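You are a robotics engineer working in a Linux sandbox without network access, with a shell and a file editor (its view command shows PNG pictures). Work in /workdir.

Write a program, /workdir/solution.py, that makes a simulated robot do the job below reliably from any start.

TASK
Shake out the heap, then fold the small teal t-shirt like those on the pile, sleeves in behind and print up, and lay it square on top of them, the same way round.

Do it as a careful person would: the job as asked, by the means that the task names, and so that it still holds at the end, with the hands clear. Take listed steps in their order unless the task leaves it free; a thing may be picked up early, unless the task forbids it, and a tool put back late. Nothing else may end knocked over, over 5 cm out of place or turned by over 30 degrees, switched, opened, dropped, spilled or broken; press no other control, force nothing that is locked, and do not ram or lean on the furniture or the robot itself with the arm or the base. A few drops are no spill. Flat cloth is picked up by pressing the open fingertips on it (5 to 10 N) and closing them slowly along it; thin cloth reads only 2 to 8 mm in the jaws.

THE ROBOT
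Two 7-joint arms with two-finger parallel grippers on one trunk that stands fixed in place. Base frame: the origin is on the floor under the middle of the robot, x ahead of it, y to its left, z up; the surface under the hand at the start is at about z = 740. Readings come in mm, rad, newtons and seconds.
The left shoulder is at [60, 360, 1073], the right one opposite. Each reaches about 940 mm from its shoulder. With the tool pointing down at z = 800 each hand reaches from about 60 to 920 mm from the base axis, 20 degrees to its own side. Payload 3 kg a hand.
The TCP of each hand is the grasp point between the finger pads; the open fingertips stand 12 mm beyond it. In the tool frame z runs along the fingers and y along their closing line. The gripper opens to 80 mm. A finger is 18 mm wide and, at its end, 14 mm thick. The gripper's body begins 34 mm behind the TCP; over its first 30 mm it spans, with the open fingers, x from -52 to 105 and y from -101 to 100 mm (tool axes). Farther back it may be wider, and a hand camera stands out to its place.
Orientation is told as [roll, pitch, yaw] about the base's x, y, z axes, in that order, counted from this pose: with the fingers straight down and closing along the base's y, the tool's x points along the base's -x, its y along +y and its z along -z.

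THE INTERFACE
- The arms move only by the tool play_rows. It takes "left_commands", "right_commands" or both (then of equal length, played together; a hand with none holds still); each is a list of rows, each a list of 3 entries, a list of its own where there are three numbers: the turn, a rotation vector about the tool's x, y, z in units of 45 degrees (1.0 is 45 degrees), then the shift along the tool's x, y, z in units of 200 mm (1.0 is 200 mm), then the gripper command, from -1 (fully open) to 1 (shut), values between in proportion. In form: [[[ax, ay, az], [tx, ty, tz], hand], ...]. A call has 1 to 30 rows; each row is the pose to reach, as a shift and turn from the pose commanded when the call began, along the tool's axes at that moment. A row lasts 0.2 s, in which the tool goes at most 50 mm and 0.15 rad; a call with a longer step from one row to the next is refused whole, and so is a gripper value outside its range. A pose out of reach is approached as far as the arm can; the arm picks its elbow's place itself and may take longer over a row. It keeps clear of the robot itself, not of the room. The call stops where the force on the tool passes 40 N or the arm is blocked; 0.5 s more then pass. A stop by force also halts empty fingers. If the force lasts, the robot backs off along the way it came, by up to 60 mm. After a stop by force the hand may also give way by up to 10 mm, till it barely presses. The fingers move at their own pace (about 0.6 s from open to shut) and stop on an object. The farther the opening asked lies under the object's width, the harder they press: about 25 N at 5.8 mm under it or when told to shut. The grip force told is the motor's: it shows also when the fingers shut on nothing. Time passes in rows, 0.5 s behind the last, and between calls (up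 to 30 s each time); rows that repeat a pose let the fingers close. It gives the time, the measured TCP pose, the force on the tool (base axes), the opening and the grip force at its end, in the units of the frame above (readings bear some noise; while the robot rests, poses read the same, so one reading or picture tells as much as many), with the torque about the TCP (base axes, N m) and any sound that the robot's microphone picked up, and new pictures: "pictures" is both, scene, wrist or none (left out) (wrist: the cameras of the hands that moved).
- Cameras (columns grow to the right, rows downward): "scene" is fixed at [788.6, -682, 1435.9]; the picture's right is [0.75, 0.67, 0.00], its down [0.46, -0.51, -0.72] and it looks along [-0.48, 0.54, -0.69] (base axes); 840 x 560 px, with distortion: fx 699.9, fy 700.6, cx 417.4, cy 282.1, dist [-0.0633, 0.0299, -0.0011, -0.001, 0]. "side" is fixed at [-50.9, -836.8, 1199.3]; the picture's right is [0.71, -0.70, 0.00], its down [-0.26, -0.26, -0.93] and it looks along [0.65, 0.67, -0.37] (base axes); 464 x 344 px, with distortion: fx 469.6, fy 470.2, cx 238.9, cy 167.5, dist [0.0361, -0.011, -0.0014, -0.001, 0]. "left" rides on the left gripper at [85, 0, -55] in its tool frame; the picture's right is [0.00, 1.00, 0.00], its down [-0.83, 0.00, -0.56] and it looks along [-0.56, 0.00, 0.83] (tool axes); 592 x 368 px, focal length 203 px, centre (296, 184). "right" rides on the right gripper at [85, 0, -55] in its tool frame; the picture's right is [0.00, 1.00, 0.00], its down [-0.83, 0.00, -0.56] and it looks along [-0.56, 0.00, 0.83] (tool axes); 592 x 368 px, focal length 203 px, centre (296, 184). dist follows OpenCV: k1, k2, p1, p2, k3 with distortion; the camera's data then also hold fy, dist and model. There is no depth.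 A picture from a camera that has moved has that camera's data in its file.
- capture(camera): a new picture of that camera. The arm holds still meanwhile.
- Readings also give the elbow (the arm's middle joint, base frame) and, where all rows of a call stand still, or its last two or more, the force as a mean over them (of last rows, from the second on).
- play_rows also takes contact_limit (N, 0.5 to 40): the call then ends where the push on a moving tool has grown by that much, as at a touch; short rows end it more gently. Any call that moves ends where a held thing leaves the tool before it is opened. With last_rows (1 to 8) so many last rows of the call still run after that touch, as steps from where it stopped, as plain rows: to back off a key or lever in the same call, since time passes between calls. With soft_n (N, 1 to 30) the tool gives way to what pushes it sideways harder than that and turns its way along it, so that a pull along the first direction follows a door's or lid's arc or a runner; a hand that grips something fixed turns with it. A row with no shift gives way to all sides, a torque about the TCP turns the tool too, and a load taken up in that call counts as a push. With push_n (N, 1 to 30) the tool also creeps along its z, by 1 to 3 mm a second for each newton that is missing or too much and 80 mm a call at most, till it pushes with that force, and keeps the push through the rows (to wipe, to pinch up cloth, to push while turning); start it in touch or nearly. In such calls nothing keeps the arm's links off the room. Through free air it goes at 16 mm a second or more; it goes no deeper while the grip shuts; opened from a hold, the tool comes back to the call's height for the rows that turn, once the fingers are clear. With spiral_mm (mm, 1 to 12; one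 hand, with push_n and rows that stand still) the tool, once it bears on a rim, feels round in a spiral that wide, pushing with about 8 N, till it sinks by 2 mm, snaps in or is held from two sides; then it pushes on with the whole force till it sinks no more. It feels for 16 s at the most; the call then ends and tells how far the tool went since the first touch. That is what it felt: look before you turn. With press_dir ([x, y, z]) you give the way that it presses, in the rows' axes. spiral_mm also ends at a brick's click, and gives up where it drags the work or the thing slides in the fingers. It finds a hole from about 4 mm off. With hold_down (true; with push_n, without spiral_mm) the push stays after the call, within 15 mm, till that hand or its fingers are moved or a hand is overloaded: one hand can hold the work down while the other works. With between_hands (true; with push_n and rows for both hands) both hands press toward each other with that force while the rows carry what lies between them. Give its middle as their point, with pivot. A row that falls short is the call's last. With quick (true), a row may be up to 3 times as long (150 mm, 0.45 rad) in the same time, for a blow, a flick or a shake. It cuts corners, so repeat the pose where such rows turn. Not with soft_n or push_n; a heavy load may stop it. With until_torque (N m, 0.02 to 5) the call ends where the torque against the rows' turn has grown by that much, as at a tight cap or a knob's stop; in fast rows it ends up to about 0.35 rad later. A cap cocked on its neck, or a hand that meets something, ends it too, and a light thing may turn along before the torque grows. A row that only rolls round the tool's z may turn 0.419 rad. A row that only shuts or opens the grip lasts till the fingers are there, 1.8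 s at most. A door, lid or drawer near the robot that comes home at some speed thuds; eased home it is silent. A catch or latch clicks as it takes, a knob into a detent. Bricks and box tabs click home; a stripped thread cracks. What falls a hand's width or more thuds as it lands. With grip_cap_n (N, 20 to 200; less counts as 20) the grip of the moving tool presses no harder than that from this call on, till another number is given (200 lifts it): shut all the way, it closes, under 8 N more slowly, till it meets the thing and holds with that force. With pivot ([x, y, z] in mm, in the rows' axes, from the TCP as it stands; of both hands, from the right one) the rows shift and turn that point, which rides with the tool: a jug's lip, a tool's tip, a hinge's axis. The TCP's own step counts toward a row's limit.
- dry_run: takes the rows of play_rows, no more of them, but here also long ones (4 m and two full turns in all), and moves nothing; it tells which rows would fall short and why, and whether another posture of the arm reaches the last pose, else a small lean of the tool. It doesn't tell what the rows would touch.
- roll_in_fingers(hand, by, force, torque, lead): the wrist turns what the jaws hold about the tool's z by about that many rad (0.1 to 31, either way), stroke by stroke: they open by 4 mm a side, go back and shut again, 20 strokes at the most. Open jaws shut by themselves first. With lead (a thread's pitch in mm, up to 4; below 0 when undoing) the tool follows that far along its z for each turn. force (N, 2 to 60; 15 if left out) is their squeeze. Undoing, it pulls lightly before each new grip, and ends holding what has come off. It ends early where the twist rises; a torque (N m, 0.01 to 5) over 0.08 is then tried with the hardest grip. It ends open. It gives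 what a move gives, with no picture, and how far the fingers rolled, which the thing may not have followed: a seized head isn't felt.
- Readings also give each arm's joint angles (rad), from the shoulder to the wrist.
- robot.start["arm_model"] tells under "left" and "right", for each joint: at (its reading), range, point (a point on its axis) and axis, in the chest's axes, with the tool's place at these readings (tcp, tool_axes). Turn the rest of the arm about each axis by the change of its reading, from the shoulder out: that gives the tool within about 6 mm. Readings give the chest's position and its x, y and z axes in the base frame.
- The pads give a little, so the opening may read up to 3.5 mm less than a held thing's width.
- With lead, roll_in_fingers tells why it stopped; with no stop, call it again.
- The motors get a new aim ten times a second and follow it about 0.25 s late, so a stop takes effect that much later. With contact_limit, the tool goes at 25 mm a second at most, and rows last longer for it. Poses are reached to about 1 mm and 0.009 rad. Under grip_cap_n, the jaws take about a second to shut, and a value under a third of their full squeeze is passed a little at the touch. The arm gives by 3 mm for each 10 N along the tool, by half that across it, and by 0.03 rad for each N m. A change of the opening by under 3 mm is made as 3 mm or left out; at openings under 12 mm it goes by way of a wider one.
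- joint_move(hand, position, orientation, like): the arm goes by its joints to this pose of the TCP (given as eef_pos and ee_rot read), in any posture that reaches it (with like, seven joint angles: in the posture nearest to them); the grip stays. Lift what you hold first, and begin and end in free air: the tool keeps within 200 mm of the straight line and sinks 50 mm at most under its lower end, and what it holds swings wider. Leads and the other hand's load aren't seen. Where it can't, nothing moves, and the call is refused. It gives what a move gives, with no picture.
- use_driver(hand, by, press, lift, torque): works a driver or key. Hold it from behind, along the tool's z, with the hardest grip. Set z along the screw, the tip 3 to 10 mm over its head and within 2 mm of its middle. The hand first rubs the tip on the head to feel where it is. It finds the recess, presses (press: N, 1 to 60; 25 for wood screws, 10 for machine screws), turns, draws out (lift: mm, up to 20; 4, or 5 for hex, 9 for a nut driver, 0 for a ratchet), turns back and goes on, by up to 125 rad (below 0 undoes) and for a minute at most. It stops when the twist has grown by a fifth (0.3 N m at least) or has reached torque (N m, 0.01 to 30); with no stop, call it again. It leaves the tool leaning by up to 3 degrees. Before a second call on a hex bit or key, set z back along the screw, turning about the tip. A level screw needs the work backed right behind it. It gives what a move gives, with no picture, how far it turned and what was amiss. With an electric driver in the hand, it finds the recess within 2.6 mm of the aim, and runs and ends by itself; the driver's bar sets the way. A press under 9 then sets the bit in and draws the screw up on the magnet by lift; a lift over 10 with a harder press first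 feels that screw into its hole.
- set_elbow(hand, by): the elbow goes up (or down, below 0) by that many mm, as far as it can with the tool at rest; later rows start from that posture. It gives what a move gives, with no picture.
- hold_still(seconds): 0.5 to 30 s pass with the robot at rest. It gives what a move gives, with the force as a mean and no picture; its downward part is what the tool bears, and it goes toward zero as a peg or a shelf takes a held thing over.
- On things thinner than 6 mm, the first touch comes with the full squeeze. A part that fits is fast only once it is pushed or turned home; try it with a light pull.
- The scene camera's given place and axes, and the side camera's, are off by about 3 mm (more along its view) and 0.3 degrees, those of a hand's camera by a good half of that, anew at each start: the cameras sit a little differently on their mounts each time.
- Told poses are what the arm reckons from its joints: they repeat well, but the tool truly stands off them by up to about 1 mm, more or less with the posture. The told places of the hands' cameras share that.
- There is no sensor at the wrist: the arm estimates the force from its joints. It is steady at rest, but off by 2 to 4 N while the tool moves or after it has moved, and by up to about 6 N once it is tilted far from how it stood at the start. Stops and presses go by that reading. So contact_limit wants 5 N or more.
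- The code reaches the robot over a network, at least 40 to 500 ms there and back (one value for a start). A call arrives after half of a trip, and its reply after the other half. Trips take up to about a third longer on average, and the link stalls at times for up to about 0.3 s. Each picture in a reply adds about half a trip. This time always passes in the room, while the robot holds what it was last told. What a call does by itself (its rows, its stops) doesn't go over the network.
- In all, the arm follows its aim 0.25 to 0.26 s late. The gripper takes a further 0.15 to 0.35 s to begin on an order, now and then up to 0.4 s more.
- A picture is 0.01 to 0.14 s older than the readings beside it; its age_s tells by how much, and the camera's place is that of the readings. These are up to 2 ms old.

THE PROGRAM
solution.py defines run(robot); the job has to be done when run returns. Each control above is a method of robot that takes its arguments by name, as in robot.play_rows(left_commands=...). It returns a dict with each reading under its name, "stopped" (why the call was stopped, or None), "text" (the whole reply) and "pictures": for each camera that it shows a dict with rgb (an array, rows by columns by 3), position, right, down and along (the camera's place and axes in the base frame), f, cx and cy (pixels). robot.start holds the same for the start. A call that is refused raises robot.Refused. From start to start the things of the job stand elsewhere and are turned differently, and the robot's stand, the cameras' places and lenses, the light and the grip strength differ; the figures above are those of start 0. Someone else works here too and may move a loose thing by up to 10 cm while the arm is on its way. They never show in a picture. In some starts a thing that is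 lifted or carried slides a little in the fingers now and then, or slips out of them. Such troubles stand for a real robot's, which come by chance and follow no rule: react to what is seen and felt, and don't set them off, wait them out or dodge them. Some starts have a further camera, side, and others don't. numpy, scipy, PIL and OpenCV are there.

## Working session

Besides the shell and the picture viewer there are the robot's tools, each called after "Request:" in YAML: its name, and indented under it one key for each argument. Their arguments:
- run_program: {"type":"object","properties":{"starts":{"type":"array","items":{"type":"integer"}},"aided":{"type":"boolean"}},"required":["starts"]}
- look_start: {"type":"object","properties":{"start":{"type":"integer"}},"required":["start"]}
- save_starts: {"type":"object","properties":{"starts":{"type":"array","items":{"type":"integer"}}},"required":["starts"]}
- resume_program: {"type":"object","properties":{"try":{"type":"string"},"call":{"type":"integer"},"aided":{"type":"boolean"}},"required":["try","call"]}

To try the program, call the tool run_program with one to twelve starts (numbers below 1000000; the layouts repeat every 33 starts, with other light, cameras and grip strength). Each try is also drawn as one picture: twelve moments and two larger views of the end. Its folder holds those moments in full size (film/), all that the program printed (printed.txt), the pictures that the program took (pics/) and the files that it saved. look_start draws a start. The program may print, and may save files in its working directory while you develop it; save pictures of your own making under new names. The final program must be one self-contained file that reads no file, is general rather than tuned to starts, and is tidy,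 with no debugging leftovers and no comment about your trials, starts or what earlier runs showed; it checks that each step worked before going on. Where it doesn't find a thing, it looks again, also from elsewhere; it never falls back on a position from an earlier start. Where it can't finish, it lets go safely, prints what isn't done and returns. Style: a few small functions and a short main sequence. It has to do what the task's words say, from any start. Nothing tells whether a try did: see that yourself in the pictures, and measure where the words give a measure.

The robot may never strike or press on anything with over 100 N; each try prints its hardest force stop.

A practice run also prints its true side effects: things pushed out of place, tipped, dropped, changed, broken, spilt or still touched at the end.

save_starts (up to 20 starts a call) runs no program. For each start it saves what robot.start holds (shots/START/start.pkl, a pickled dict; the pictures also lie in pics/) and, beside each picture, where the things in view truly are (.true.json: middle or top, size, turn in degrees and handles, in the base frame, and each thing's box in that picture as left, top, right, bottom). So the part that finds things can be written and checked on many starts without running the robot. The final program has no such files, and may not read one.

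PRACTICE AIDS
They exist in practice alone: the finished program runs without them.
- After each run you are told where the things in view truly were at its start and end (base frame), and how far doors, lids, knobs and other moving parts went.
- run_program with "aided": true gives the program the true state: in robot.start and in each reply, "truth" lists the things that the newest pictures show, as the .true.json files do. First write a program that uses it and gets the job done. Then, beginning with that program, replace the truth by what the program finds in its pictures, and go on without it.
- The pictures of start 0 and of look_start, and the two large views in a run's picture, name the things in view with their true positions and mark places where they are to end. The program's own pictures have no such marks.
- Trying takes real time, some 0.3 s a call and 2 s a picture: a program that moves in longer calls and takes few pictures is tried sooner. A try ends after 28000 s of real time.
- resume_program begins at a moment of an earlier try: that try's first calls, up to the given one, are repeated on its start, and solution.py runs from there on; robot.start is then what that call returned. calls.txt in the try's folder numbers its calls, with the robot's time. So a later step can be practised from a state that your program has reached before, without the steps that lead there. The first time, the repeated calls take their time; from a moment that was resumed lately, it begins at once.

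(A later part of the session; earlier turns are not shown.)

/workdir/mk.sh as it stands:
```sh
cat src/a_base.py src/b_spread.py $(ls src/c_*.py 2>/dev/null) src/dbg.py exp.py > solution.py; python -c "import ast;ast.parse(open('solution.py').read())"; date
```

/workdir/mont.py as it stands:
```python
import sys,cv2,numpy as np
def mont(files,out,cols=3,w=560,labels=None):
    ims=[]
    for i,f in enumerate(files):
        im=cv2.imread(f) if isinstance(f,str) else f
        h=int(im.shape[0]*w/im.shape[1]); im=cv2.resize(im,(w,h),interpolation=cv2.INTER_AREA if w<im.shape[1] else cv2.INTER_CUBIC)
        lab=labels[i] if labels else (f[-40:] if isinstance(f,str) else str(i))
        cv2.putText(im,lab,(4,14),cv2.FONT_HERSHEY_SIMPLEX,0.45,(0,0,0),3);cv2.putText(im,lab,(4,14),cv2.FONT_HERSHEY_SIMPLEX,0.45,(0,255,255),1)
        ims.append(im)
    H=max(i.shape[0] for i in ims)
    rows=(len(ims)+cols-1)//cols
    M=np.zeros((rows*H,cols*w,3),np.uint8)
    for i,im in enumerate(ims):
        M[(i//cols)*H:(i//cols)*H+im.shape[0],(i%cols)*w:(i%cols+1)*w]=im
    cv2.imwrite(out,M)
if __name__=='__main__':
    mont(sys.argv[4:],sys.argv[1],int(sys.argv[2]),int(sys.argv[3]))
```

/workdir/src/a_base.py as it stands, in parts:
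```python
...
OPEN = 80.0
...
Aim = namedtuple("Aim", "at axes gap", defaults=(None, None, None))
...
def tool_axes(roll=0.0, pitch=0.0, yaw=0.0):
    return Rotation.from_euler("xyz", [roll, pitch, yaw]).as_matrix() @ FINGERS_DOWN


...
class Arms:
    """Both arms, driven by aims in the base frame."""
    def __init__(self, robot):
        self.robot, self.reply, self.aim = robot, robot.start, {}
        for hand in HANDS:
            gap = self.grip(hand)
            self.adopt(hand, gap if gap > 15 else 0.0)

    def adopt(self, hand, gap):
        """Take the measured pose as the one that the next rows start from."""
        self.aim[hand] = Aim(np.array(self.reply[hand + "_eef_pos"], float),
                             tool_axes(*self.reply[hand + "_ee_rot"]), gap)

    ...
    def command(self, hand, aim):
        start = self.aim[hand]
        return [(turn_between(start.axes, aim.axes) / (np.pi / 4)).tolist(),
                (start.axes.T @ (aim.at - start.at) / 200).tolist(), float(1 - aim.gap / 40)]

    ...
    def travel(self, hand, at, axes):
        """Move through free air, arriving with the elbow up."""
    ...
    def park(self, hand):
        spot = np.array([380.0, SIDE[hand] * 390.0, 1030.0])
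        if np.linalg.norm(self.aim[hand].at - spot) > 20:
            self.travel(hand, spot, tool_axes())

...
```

Request:
run_program:
  starts: [2,0,14,18,16,6]
  aided: true

```text
start 2: the program ran to its end; ended at 86 s after 41 calls; force stops 0; side effects: none; picture: runs/019_start2/film.png
truly, at the start (base frame, mm): small teal t-shirt middle [627.0, -49.0, 774.0], its own corners (two of the hem, then the upper outer ends) [[723.0, -16.0, 743.0], [631.0, -14.0, 741.0], [557.0, 23.0, 744.0], [661.0, -145.0, 741.0]], the middle of its top edge [532.0, -90.0, 751.0], 23% lying open; folded teal t-shirt middle [575.0, -331.0, 774.0], turned -109.0 degrees; folded teal t-shirt middle [579.0, -328.0, 754.0], turned -111.0 degrees; shirt board middle [581.0, -329.0, 742.0], turned -110.0 degrees
truly, at the end (base frame, mm): small teal t-shirt middle [563.0, 105.0, 746.0], its own corners (two of the hem, then the upper outer ends) [[364.0, -28.0, 742.0], [385.0, 241.0, 742.0], [657.0, 308.0, 749.0], [635.0, -46.0, 741.0]], the middle of its top edge [641.0, 104.0, 747.0], 80% lying open; folded teal t-shirt middle [575.0, -331.0, 774.0], turned -109.0 degrees; folded teal t-shirt middle [579.0, -328.0, 754.0], turned -111.0 degrees; shirt board middle [581.0, -329.0, 742.0], turned -110.0 degrees
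  [4] t=5 [627.0, -49.0, 774.0] top 856.0 open 0.23 [[723, -16, 743], [631, -14, 741], [557, 23, 744], [661, -145, 741]]
  [8] t=10 [627.0, -49.0, 774.0] top 856.0 open 0.23 [[723, -16, 743], [631, -14, 741], [557, 23, 744], [661, -145, 741]]
  [10] t=12 [627.0, -49.0, 774.0] top 856.0 open 0.23 [[723, -16, 743], [631, -14, 741], [557, 23, 744], [661, -145, 741]]
front 326.0 lane 90.0 [634.00600617 -58.34712102] [ 574.47208365 -333.07558259]
  [13] t=19 [627.0, -49.0, 774.0] top 856.0 open 0.23 [[723, -16, 743], [631, -14, 741], [557, 23, 744], [661, -145, 741]]
  [14] t=19 [627.0, -49.0, 774.0] top 856.0 open 0.23 [[723, -16, 743], [631, -14, 741], [557, 23, 744], [661, -145, 741]]
  [16] t=21 [627.0, -49.0, 774.0] top 856.0 open 0.23 [[723, -16, 743], [631, -14, 741], [557, 23, 744], [661, -145, 741]]
  [17] t=21 [627.0, -49.0, 774.0] top 856.0 open 0.23 [[723, -16, 743], [631, -14, 741], [557, 23, 744], [661, -145, 741]]
  [21] STOP stopped in row 4 (right hand): the force on the tool changed by as much as was asked; the commanded pose now l
taut 448.1016290976858 stopped in row 4 (right hand): the force on the tool changed by as much as was asked; the commanded pose now lies on the row's line, as far along as the tool got [[-0.6, -4.8, 0.1], [0.8, 3.6, -3.3]]
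  [29] t=56 [544.0, 79.0, 746.0] top 763.0 open 0.68 [[374, -57, 742], [383, 221, 747], [605, 297, 746], [609, -127, 746]]
fit [354.25220985  81.92913163] -0.02407089948916571 0.3864406779661017 call 29
shoulders [4.1, 2.2]
  [41] t=86 [563.0, 105.0, 746.0] top 774.0 open 0.8 [[364, -28, 742], [385, 241, 742], [657, 308, 749], [635, -46, 741]]
fit [362.10335135 108.99736698] -0.053765913203432956 0.4576271186440678 call 41

start 0: the program crashed; ended at 17 s after 13 calls; force stops 0; side effects: none; picture: runs/019_start0/film.png
truly, at the start (base frame, mm): small teal t-shirt middle [437.0, -487.0, 774.0], its own corners (two of the hem, then the upper outer ends) [[535.0, -458.0, 743.0], [443.0, -452.0, 741.0], [370.0, -413.0, 744.0], [468.0, -584.0, 741.0]], the middle of its top edge [341.0, -525.0, 751.0], 23% lying open; folded teal t-shirt middle [430.0, -768.0, 774.0], turned -86.0 degrees; folded teal t-shirt middle [436.0, -762.0, 754.0], turned -89.0 degrees; shirt board middle [435.0, -764.0, 742.0], turned -88.0 degrees; wooden greeting tag middle [774.0, 65.0, 769.0], turned -90.0 degrees
truly, at the end (base frame, mm): small teal t-shirt middle [437.0, -487.0, 774.0], its own corners (two of the hem, then the upper outer ends) [[535.0, -458.0, 743.0], [443.0, -452.0, 741.0], [370.0, -413.0, 744.0], [468.0, -584.0, 741.0]], the middle of its top edge [341.0, -525.0, 751.0], 23% lying open; folded teal t-shirt middle [430.0, -768.0, 774.0], turned -86.0 degrees; folded teal t-shirt middle [436.0, -762.0, 754.0], turned -89.0 degrees; shirt board middle [435.0, -764.0, 742.0], turned -88.0 degrees
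  [3] t=3 [437.0, -487.0, 774.0] top 856.0 open 0.23 [[535, -458, 743], [443, -452, 741], [370, -413, 744], [468, -584, 741]]
  [6] t=7 [437.0, -487.0, 774.0] top 856.0 open 0.23 [[535, -458, 743], [443, -452, 741], [370, -413, 744], [468, -584, 741]]
  [8] t=9 [437.0, -487.0, 774.0] top 856.0 open 0.23 [[535, -458, 743], [443, -452, 741], [370, -413, 744], [468, -584, 741]]
front 229.0 lane -131.0 [ 433.51959209 -487.69955224] [ 429.06059452 -769.93687246]
  [11] t=16 [437.0, -487.0, 774.0] top 856.0 open 0.23 [[535, -458, 743], [443, -452, 741], [370, -413, 744], [468, -584, 741]]
  [12] t=16 [437.0, -487.0, 774.0] top 856.0 open 0.23 [[535, -458, 743], [443, -452, 741], [370, -413, 744], [468, -584, 741]]
Traceback (most recent call last):
  File "solution.py", line 498, in run
    shake_by_ends(arms,table)
    ~~~~~~~~~~~~~^^^^^^^^^^^^
  File "solution.py", line 443, in shake_by_ends
    come_down(arms, hover_over_ends(arms, table), 6)
                    ~~~~~~~~~~~~~~~^^^^^^^^^^^^^
  File "solution.py", line 396, in hover_over_ends
    arms.move({hand: Aim(at_height(aim.at, 850), aim.axes) for hand, aim in holds.items()}, {})
    ~~~~~~~~~^^^^^^^^^^^^^^^^^^^^^^^^^^^^^^^^^^^^^^^^^^^^^^^^^^^^^^^^^^^^^^^^^^^^^^^^^^^^^^^^^^
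  File "solution.py", line 127, in move
    self.reply = self.robot.play_rows(**commands, **options)
                 ~~~~~~~~~~~~~~~~~~~~^^^^^^^^^^^^^^^^^^^^^^^
  File "solution.py", line 476, in g
    o=f(**a); s.n+=1; s.t=o.get('t',s.t)
Refused: -1.0025 is not a number from -1 to 1

start 14: the program crashed; ended at 24 s after 18 calls; force stops 1, the hardest at 40 N; side effects: eid pile is still touched; eid tee is still touched; picture: runs/019_start14/film.png
truly, at the start (base frame, mm): small teal t-shirt middle [566.0, -187.0, 774.0], its own corners (two of the hem, then the upper outer ends) [[664.0, -159.0, 743.0], [572.0, -152.0, 741.0], [500.0, -112.0, 744.0], [598.0, -283.0, 746.0]], the middle of its top edge [470.0, -224.0, 751.0], 23% lying open; folded teal t-shirt middle [543.0, -388.0, 775.0], turned -86.0 degrees; folded teal t-shirt middle [548.0, -381.0, 754.0], turned -88.0 degrees; shirt board middle [548.0, -384.0, 742.0], turned -87.0 degrees; gift tray middle [922.0, 115.0, 755.0], turned -90.0 degrees
truly, at the end (base frame, mm): small teal t-shirt middle [567.0, -187.0, 773.0], its own corners (two of the hem, then the upper outer ends) [[664.0, -156.0, 743.0], [572.0, -152.0, 741.0], [500.0, -113.0, 744.0], [599.0, -282.0, 745.0]], the middle of its top edge [470.0, -225.0, 751.0], 23% lying open; folded teal t-shirt middle [543.0, -391.0, 774.0], turned -86.0 degrees; folded teal t-shirt middle [549.0, -383.0, 754.0], turned -88.0 degrees; shirt board middle [548.0, -384.0, 742.0], turned -87.0 degrees; cream basket middle [932.0, -195.0, 785.0], turned -90.0 degrees; gift tray middle [922.0, 115.0, 755.0], turned -90.0 degrees; flowered tea towel middle [854.0, -541.0, 760.0], its own corners [[974.0, -544.0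, 741.0], [892.0, -488.0, 741.0], [738.0, -588.0, 741.0], [823.0, -487.0, 769.0]], 17% lying open
  [4] t=4 [566.0, -187.0, 774.0] top 856.0 open 0.23 [[664, -159, 743], [572, -152, 741], [500, -112, 744], [598, -283, 746]]
  [8] t=9 [566.0, -187.0, 774.0] top 856.0 open 0.23 [[664, -159, 743], [572, -152, 741], [500, -112, 744], [598, -283, 746]]
  [10] t=12 [566.0, -187.0, 774.0] top 856.0 open 0.23 [[664, -159, 743], [572, -152, 741], [500, -112, 744], [598, -283, 746]]
front 275.0 lane 28.0 [ 570.7571201 -195.0943858] [ 540.99441464 -389.5065347 ]
  [13] t=19 [566.0, -187.0, 774.0] top 856.0 open 0.23 [[664, -159, 743], [572, -152, 741], [500, -112, 744], [598, -283, 746]]
  [14] t=19 [566.0, -187.0, 774.0] top 856.0 open 0.23 [[664, -159, 743], [572, -152, 741], [500, -112, 744], [598, -283, 746]]
  [16] t=22 [566.0, -187.0, 774.0] top 856.0 open 0.23 [[664, -159, 743], [572, -152, 741], [500, -112, 744], [598, -283, 746]]
  [17] t=22 [566.0, -187.0, 774.0] top 856.0 open 0.23 [[664, -159, 743], [572, -152, 741], [500, -112, 744], [598, -283, 746]]
  [18] STOP stopped in row 4 (right hand): the force on the tool passed its limit at 40 N (the readings are from after the
Traceback (most recent call last):
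  File "solution.py", line 498, in run
    shake_by_ends(arms,table)
    ~~~~~~~~~~~~~^^^^^^^^^^^^
  File "solution.py", line 443, in shake_by_ends
    come_down(arms, hover_over_ends(arms, table), 6)
    ~~~~~~~~~^^^^^^^^^^^^^^^^^^^^^^^^^^^^^^^^^^^^^^^
  File "solution.py", line 359, in come_down
    arms.move(*(above(height) for height in (45, 18, 7, 3, 0, 0)))
    ~~~~~~~~~^^^^^^^^^^^^^^^^^^^^^^^^^^^^^^^^^^^^^^^^^^^^^^^^^^^^^
  File "solution.py", line 135, in move
    raise Setback(stopped or "a hand did not get where it should")
<run_path>.Setback: stopped in row 4 (right hand): the force on the tool passed its limit at 40 N (the readings are from after the stop); the commanded pose is now the measured one

start 18: the program crashed; ended at 76 s after 31 calls; force stops 0; side effects: eid tee is still touched; picture: runs/019_start18/film.png
truly, at the start (base frame, mm): small teal t-shirt middle [693.0, -97.0, 774.0], its own corners (two of the hem, then the upper outer ends) [[789.0, -63.0, 743.0], [696.0, -62.0, 741.0], [622.0, -27.0, 744.0], [729.0, -192.0, 741.0]], the middle of its top edge [599.0, -140.0, 751.0], 23% lying open
truly, at the end (base frame, mm): small teal t-shirt middle [740.0, 2.0, 746.0], its own corners (two of the hem, then the upper outer ends) [[570.0, -129.0, 742.0], [588.0, 154.0, 746.0], [789.0, 217.0, 749.0], [803.0, -204.0, 746.0]], the middle of its top edge [722.0, 9.0, 746.0], 66% lying open; folded teal t-shirt middle [823.0, -374.0, 754.0], turned -107.0 degrees; folded teal t-shirt middle [819.0, -377.0, 774.0], turned -105.0 degrees; shirt board middle [825.0, -375.0, 742.0], turned -106.0 degrees; gift tray middle [1172.0, 215.0, 755.0], turned -90.0 degrees
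  [3] t=4 [693.0, -97.0, 774.0] top 856.0 open 0.23 [[789, -63, 743], [696, -62, 741], [622, -27, 744], [729, -192, 741]]
  [6] t=10 [693.0, -97.0, 774.0] top 856.0 open 0.23 [[789, -63, 743], [696, -62, 741], [622, -27, 744], [729, -192, 741]]
  [8] t=13 [693.0, -97.0, 774.0] top 856.0 open 0.23 [[789, -63, 743], [696, -62, 741], [622, -27, 744], [729, -192, 741]]
front 519.0 lane 28.0 [ 697.99645251 -103.52785797] [ 834.67063931 -389.89530359]
  [11] t=22 [693.0, -97.0, 774.0] top 856.0 open 0.23 [[789, -63, 743], [696, -62, 741], [622, -27, 744], [729, -192, 741]]
  [12] t=22 [693.0, -97.0, 774.0] top 856.0 open 0.23 [[789, -63, 743], [696, -62, 741], [622, -27, 744], [729, -192, 741]]
  [14] t=25 [693.0, -97.0, 774.0] top 856.0 open 0.23 [[789, -63, 743], [696, -62, 741], [622, -27, 744], [729, -192, 741]]
  [15] t=25 [693.0, -97.0, 774.0] top 856.0 open 0.23 [[789, -63, 743], [696, -62, 741], [622, -27, 744], [729, -192, 741]]
  [19] STOP stopped in row 4 (right hand): the force on the tool changed by as much as was asked; the commanded pose now l
taut 450.9008871137869 stopped in row 4 (right hand): the force on the tool changed by as much as was asked; the commanded pose now lies on the row's line, as far along as the tool got [[-2.5, -2.6, -0.7], [-1.7, 3.5, -1.3]]
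  [27] t=62 [743.0, 1.0, 746.0] top 766.0 open 0.68 [[570, -129, 742], [587, 154, 746], [805, 216, 751], [803, -204, 746]]
fit [554.63704773  14.17378051] -0.04045142779682678 0.33220338983050846 call 27
Traceback (most recent call last):
  File "solution.py", line 500, in run
    shake_by_shoulders(arms,table,f,o)
    ~~~~~~~~~~~~~~~~~~^^^^^^^^^^^^^^^^
  File "solution.py", line 462, in shake_by_shoulders
    shut(arms, HANDS)
    ~~~~^^^^^^^^^^^^^
  File "solution.py", line 369, in shut
    check_hold(arms, hands)
    ~~~~~~~~~~^^^^^^^^^^^^^
  File "solution.py", line 375, in check_hold
    raise Setback(f"the {hand} hand holds no cloth")
<run_path>.Setback: the right hand holds no cloth

start 16: the program crashed; ended at 69 s after 31 calls; force stops 0; side effects: eid tee is still touched; picture: runs/019_start16/film.png
truly, at the start (base frame, mm): small teal t-shirt middle [737.0, -220.0, 774.0], its own corners (two of the hem, then the upper outer ends) [[824.0, -166.0, 743.0], [733.0, -185.0, 741.0], [653.0, -166.0, 744.0], [793.0, -305.0, 741.0]], the middle of its top edge [655.0, -282.0, 751.0], 23% lying open; folded teal t-shirt middle [700.0, -492.0, 774.0], turned -66.0 degrees; folded teal t-shirt middle [701.0, -482.0, 754.0], turned -68.0 degrees
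truly, at the end (base frame, mm): small teal t-shirt middle [697.0, -20.0, 746.0], its own corners (two of the hem, then the upper outer ends) [[526.0, -147.0, 742.0], [550.0, 132.0, 748.0], [758.0, 193.0, 742.0], [757.0, -223.0, 745.0]], the middle of its top edge [678.0, -8.0, 746.0], 65% lying open; folded teal t-shirt middle [701.0, -482.0, 754.0], turned -68.0 degrees; shirt board middle [703.0, -487.0, 742.0], turned -67.0 degrees; wooden greeting tag middle [1024.0, 315.0, 769.0], turned -90.0 degrees; folded teal t-shirt middle [700.0, -492.0, 774.0], turned -66.0 degrees; gift tray middle [1122.0, 65.0, 755.0], turned -90.0 degrees; posy block middle [1112.0, 315.0, 766.0], turned -90.0 degrees
  [3] t=3 [737.0, -220.0, 774.0] top 856.0 open 0.23 [[824, -166, 743], [733, -185, 741], [653, -166, 744], [793, -305, 741]]
  [6] t=9 [737.0, -220.0, 774.0] top 856.0 open 0.23 [[824, -166, 743], [733, -185, 741], [653, -166, 744], [793, -305, 741]]
  [8] t=11 [737.0, -220.0, 774.0] top 856.0 open 0.23 [[824, -166, 743], [733, -185, 741], [653, -166, 744], [793, -305, 741]]
front 473.0 lane 0.0 [ 742.97192638 -224.33404671] [ 696.8476321  -492.01965815]
  [11] t=18 [737.0, -220.0, 774.0] top 856.0 open 0.23 [[824, -166, 743], [733, -185, 741], [653, -166, 744], [793, -305, 741]]
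  [12] t=18 [737.0, -220.0, 774.0] top 856.0 open 0.23 [[824, -166, 743], [733, -185, 741], [653, -166, 744], [793, -305, 741]]
  [14] t=21 [737.0, -220.0, 774.0] top 856.0 open 0.23 [[824, -166, 743], [733, -185, 741], [653, -166, 744], [793, -305, 741]]
  [15] t=21 [737.0, -220.0, 774.0] top 856.0 open 0.23 [[824, -166, 743], [733, -185, 741], [653, -166, 744], [793, -305, 741]]
  [19] STOP stopped in row 4 (right hand): the force on the tool changed by as much as was asked; the commanded pose now l
taut 440.20202180362594 stopped in row 4 (right hand): the force on the tool changed by as much as was asked; the commanded pose now lies on the row's line, as far along as the tool got [[-0.2, -3.9, -1.8], [-1.3, 3.9, 0.1]]
  [27] t=57 [700.0, -21.0, 746.0] top 767.0 open 0.66 [[526, -147, 742], [550, 132, 748], [772, 194, 746], [760, -223, 744]]
fit [508.40948263  -4.57056235] -0.07095796893293092 0.3525423728813559 call 27
Traceback (most recent call last):
  File "solution.py", line 500, in run
    shake_by_shoulders(arms,table,f,o)
    ~~~~~~~~~~~~~~~~~~^^^^^^^^^^^^^^^^
  File "solution.py", line 462, in shake_by_shoulders
    shut(arms, HANDS)
    ~~~~^^^^^^^^^^^^^
  File "solution.py", line 369, in shut
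    check_hold(arms, hands)
    ~~~~~~~~~~^^^^^^^^^^^^^
  File "solution.py", line 375, in check_hold
    raise Setback(f"the {hand} hand holds no cloth")
<run_path>.Setback: the right hand holds no cloth

start 6: the program crashed; ended at 45 s after 22 calls; force stops 0; side effects: eid tee is still touched; picture: runs/019_start6/film.png
truly, at the start (base frame, mm): small teal t-shirt middle [497.0, -69.0, 774.0], its own corners (two of the hem, then the upper outer ends) [[592.0, -32.0, 743.0], [500.0, -34.0, 741.0], [424.0, -1.0, 744.0], [536.0, -163.0, 741.0]], the middle of its top edge [405.0, -115.0, 751.0], 23% lying open; folded teal t-shirt middle [402.0, -331.0, 774.0], turned -76.0 degrees; folded teal t-shirt middle [406.0, -321.0, 754.0], turned -79.0 degrees; shirt board middle [406.0, -326.0, 742.0], turned -77.0 degrees; gift tray middle [872.0, 215.0, 755.0], turned -90.0 degrees; flowered tea towel middle [804.0, -441.0, 760.0], its own corners [[924.0, -444.0, 741.0], [842.0, -388.0, 741.0], [688.0, -488.0, 741.0], [773.0, -387.0, 769.0]], 17% lying open; wooden greeting tag middle [774.0, 465.0, 769.0], turned -90.0 degrees; cream basket middle [882.0, -95.0, 785.0], turned -90.0 degrees; long-stemmed paper rose middle [957.0, 405.0, 799.0], turned -90.0 degrees; posy block middle [862.0, 465.0, 766.0], turned -90.0 degrees
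truly, at the end (base frame, mm): small teal t-shirt middle [233.0, 96.0, 946.0], its own corners (two of the hem, then the upper outer ends) [[245.0, -42.0, 771.0], [242.0, 231.0, 775.0], [229.0, 331.0, 1024.0], [227.0, -125.0, 1025.0]], the middle of its top edge [213.0, 99.0, 948.0], 16% lying open; folded teal t-shirt middle [402.0, -331.0, 774.0], turned -76.0 degrees; folded teal t-shirt middle [406.0, -321.0, 754.0], turned -79.0 degrees; shirt board middle [406.0, -326.0, 742.0], turned -77.0 degrees
  [3] t=4 [497.0, -69.0, 774.0] top 856.0 open 0.23 [[592, -32, 743], [500, -34, 741], [424, -1, 744], [536, -163, 741]]
  [6] t=9 [497.0, -69.0, 774.0] top 856.0 open 0.23 [[592, -32, 743], [500, -34, 741], [424, -1, 744], [536, -163, 741]]
  [8] t=12 [497.0, -69.0, 774.0] top 856.0 open 0.23 [[592, -32, 743], [500, -34, 741], [424, -1, 744], [536, -163, 741]]
front 228.0 lane 90.0 [499.73510111 -74.74062765] [ 398.35442838 -332.78537644]
  [11] t=19 [497.0, -69.0, 774.0] top 856.0 open 0.23 [[592, -32, 743], [500, -34, 741], [424, -1, 744], [536, -163, 741]]
  [12] t=19 [497.0, -69.0, 774.0] top 856.0 open 0.23 [[592, -32, 743], [500, -34, 741], [424, -1, 744], [536, -163, 741]]
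  [14] t=22 [497.0, -69.0, 774.0] top 856.0 open 0.23 [[592, -32, 743], [500, -34, 741], [424, -1, 744], [536, -163, 741]]
  [15] t=22 [497.0, -69.0, 774.0] top 856.0 open 0.23 [[592, -32, 743], [500, -34, 741], [424, -1, 744], [536, -163, 741]]
  [19] STOP stopped in row 4 (right hand): the force on the tool changed by as much as was asked; the commanded pose now l
taut 448.5040691008277 stopped in row 4 (right hand): the force on the tool changed by as much as was asked; the commanded pose now lies on the row's line, as far along as the tool got [[0.0, -2.2, -0.3], [2.9, 4.0, 1.0]]
Traceback (most recent call last):
  File "solution.py", line 498, in run
    shake_by_ends(arms,table)
    ~~~~~~~~~~~~~^^^^^^^^^^^^
  File "solution.py", line 448, in shake_by_ends
    lay_out(arms, table, table.front + 30, 272)
    ~~~~~~~^^^^^^^^^^^^^^^^^^^^^^^^^^^^^^^^^^^^
  File "solution.py", line 435, in lay_out
    arms.move(pair(hem - 30, table.lane, TABLE + length + 25, span), {},
    ~~~~~~~~~^^^^^^^^^^^^^^^^^^^^^^^^^^^^^^^^^^^^^^^^^^^^^^^^^^^^^^^^^^^
  File "solution.py", line 135, in move
    raise Setback(stopped or "a hand did not get where it should")
<run_path>.Setback: a hand did not get where it should
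```

```bash
cd /workdir; python mont.py tmp/a.png 4 480 runs/019*/d0*.jpg
```

```text
(no output)
```

View /workdir/tmp/a.png

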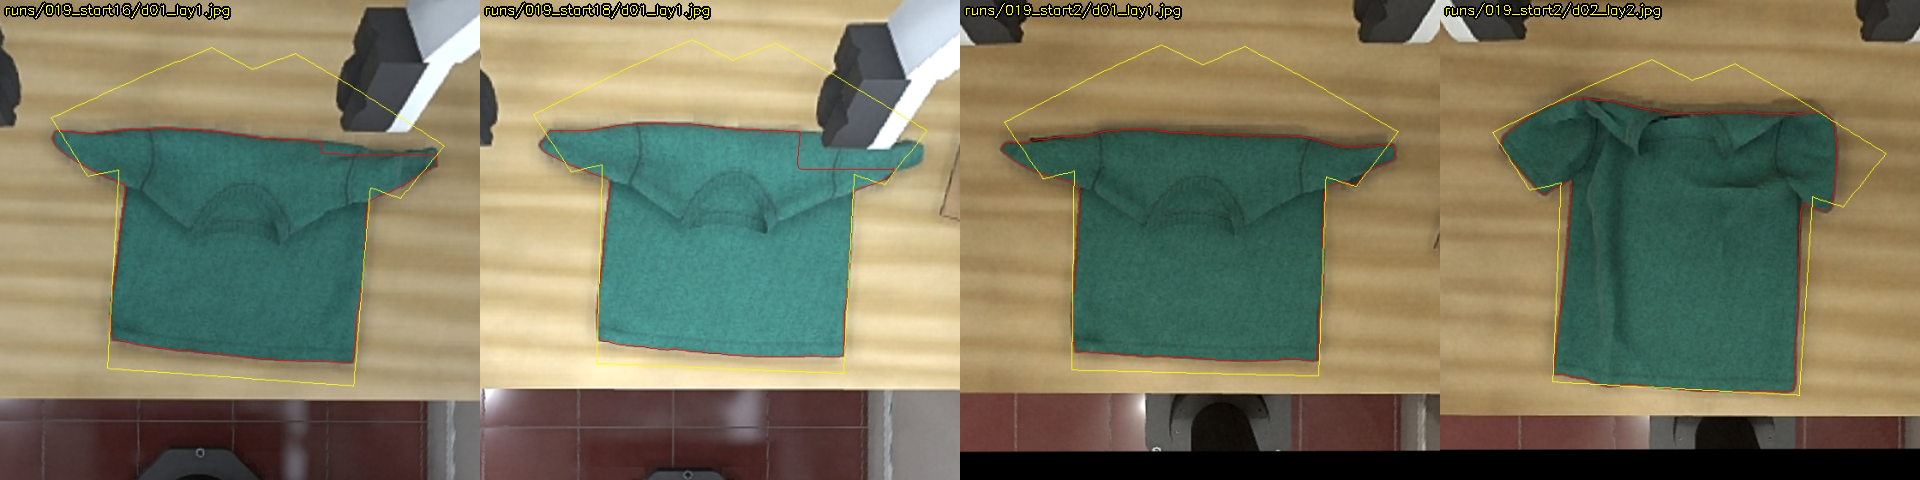

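```bash
cd /workdir; python - <<'E'
s=open('src/a_base.py').read()
s=s.replace("self.adopt(hand, gap if gap > 15 else 0.0)","self.adopt(hand, min(gap, OPEN) if gap > 15 else 0.0)")
open('src/a_base.py','w').write(s)
E
cat > exp.py <<'E'

def run(robot):
    arms=Arms(robot); print(robot.start['arm_model']['left'])
    arms.park('right')
    for yaw in (-np.pi/2,0):
      for y in (330,230,100):
        for z in (1040,900,770):
          arms.travel('left',[400,y,max(z,800)],tool_axes(yaw=yaw))
          out=[]
          for tilt in (0,0.25):
            ax=Rotation.from_rotvec([0,tilt,0]).as_matrix()@tool_axes(yaw=yaw)
            best=None
            for x in (320,290,260,230,200):
                r=robot.dry_run(left_commands=[arms.command('left',Aim(np.array([x,y,z],float),ax,80))])
                bad=[v for k,v in r.items() if 'short' in k]
                if bad: best=(x,str(bad[0])[:70]); break
            out.append(best)
          print(round(yaw,1),y,z,out)
E
sh mk.sh
```

```text
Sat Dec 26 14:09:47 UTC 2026
```

Request:
run_program:
  starts: [18]

```text
start 18: the program ran to its end; ended at 97 s after 180 calls; force stops 0; side effects: none; picture: runs/020_start18/film.png
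truly, at the start (base frame, mm): small teal t-shirt middle [693.0, -97.0, 774.0], its own corners (two of the hem, then the upper outer ends) [[789.0, -63.0, 743.0], [696.0, -62.0, 741.0], [622.0, -27.0, 744.0], [729.0, -192.0, 741.0]], the middle of its top edge [599.0, -140.0, 751.0], 23% lying open
truly, at the end (base frame, mm): small teal t-shirt middle [693.0, -97.0, 774.0], its own corners (two of the hem, then the upper outer ends) [[789.0, -63.0, 743.0], [696.0, -62.0, 741.0], [622.0, -27.0, 744.0], [729.0, -192.0, 741.0]], the middle of its top edge [599.0, -140.0, 751.0], 23% lying open
{'at': [0.3468, -0.02391, 0.085, 2.2499, 0.00157, 0.9156, 0.42935], 'range': [[-2.86234, 2.86234], [-1.72788, 1.72788], [-2.86234, 2.86234], [0.10472, 3.03687], [-2.86234, 2.86234], [-0.57596, 3.12414], [-3.64774, 2.07694]], 'point': [[60.0, 360.0, 0.0], [60.0, 360.0, 0.0], [52.9, 362.6, 315.9], [127.8, 328.0, 317.9], [450.1, 179.9, 149.2], [450.1, 179.9, 149.2], [530.1, 143.2, 42.2]], 'axis': [[0.0, 0.0, -1.0], [0.3399, 0.9405, 0.0], [0.0224, -0.0081, -0.9997], [0.4185, 0.9082, 0.002], [-0.7206, 0.3307, 0.6095], [0.4177, 0.9086, 0.0008], [-0.0001, -0.0008, 1.0]], 'slides': [False, False, False, False, False, False, False], 'tcp': [530.1, 143.3, -57.8], 'tool_axes': [[-1.0, 0.0014, -0.0001], [0.0014, 1.0, 0.0008], [0.0001, 0.0008, -1.0]]}
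-1.6 330 1040 [(230, "row 1 (row 1: the arm would meet the robot's body; short by 17.0 mm an"), None]
-1.6 330 900 [(290, "row 1 (row 1: the arm would meet the robot's body; short by 41.0 mm an"), (230, 'row 1 (row 1: joint 2, 4 at its end (1 is at the shoulder); short by 3')]
-1.6 330 770 [(230, "row 1 (row 1: the arm would meet the robot's body; short by 31.0 mm an"), (230, 'row 1 (row 1: joint 4 at its end (1 is at the shoulder); short by 18.0')]
-1.6 230 1040 [None, None]
-1.6 230 900 [(260, 'row 1 (row 1: joint 2, 4 at its end (1 is at the shoulder); short by 2'), (200, 'row 1 (row 1: joint 2, 4 at its end (1 is at the shoulder); short by 3')]
-1.6 230 770 [None, None]
-1.6 100 1040 [None, None]
-1.6 100 900 [None, None]
-1.6 100 770 [None, None]
0 330 1040 [(230, "row 1 (row 1: the arm would meet the robot's body; short by 16.0 mm an"), None]
0 330 900 [(290, 'row 1 (row 1: joint 4 at its end (1 is at the shoulder); short by 31.0'), (230, 'row 1 (row 1: joint 2, 4 at its end (1 is at the shoulder); short by 3')]
0 330 770 [(260, "row 1 (row 1: the arm would meet the robot's body; short by 6.0 mm and"), (230, 'row 1 (row 1: joint 4 at its end (1 is at the shoulder); short by 16.0')]
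0 230 1040 [None, None]
0 230 900 [(260, 'row 1 (row 1: joint 2, 4 at its end (1 is at the shoulder); short by 2'), (200, 'row 1 (row 1: joint 2, 4 at its end (1 is at the shoulder); short by 3')]
0 230 770 [None, None]
0 100 1040 [None, None]
0 100 900 [None, None]
0 100 770 [None, None]
```

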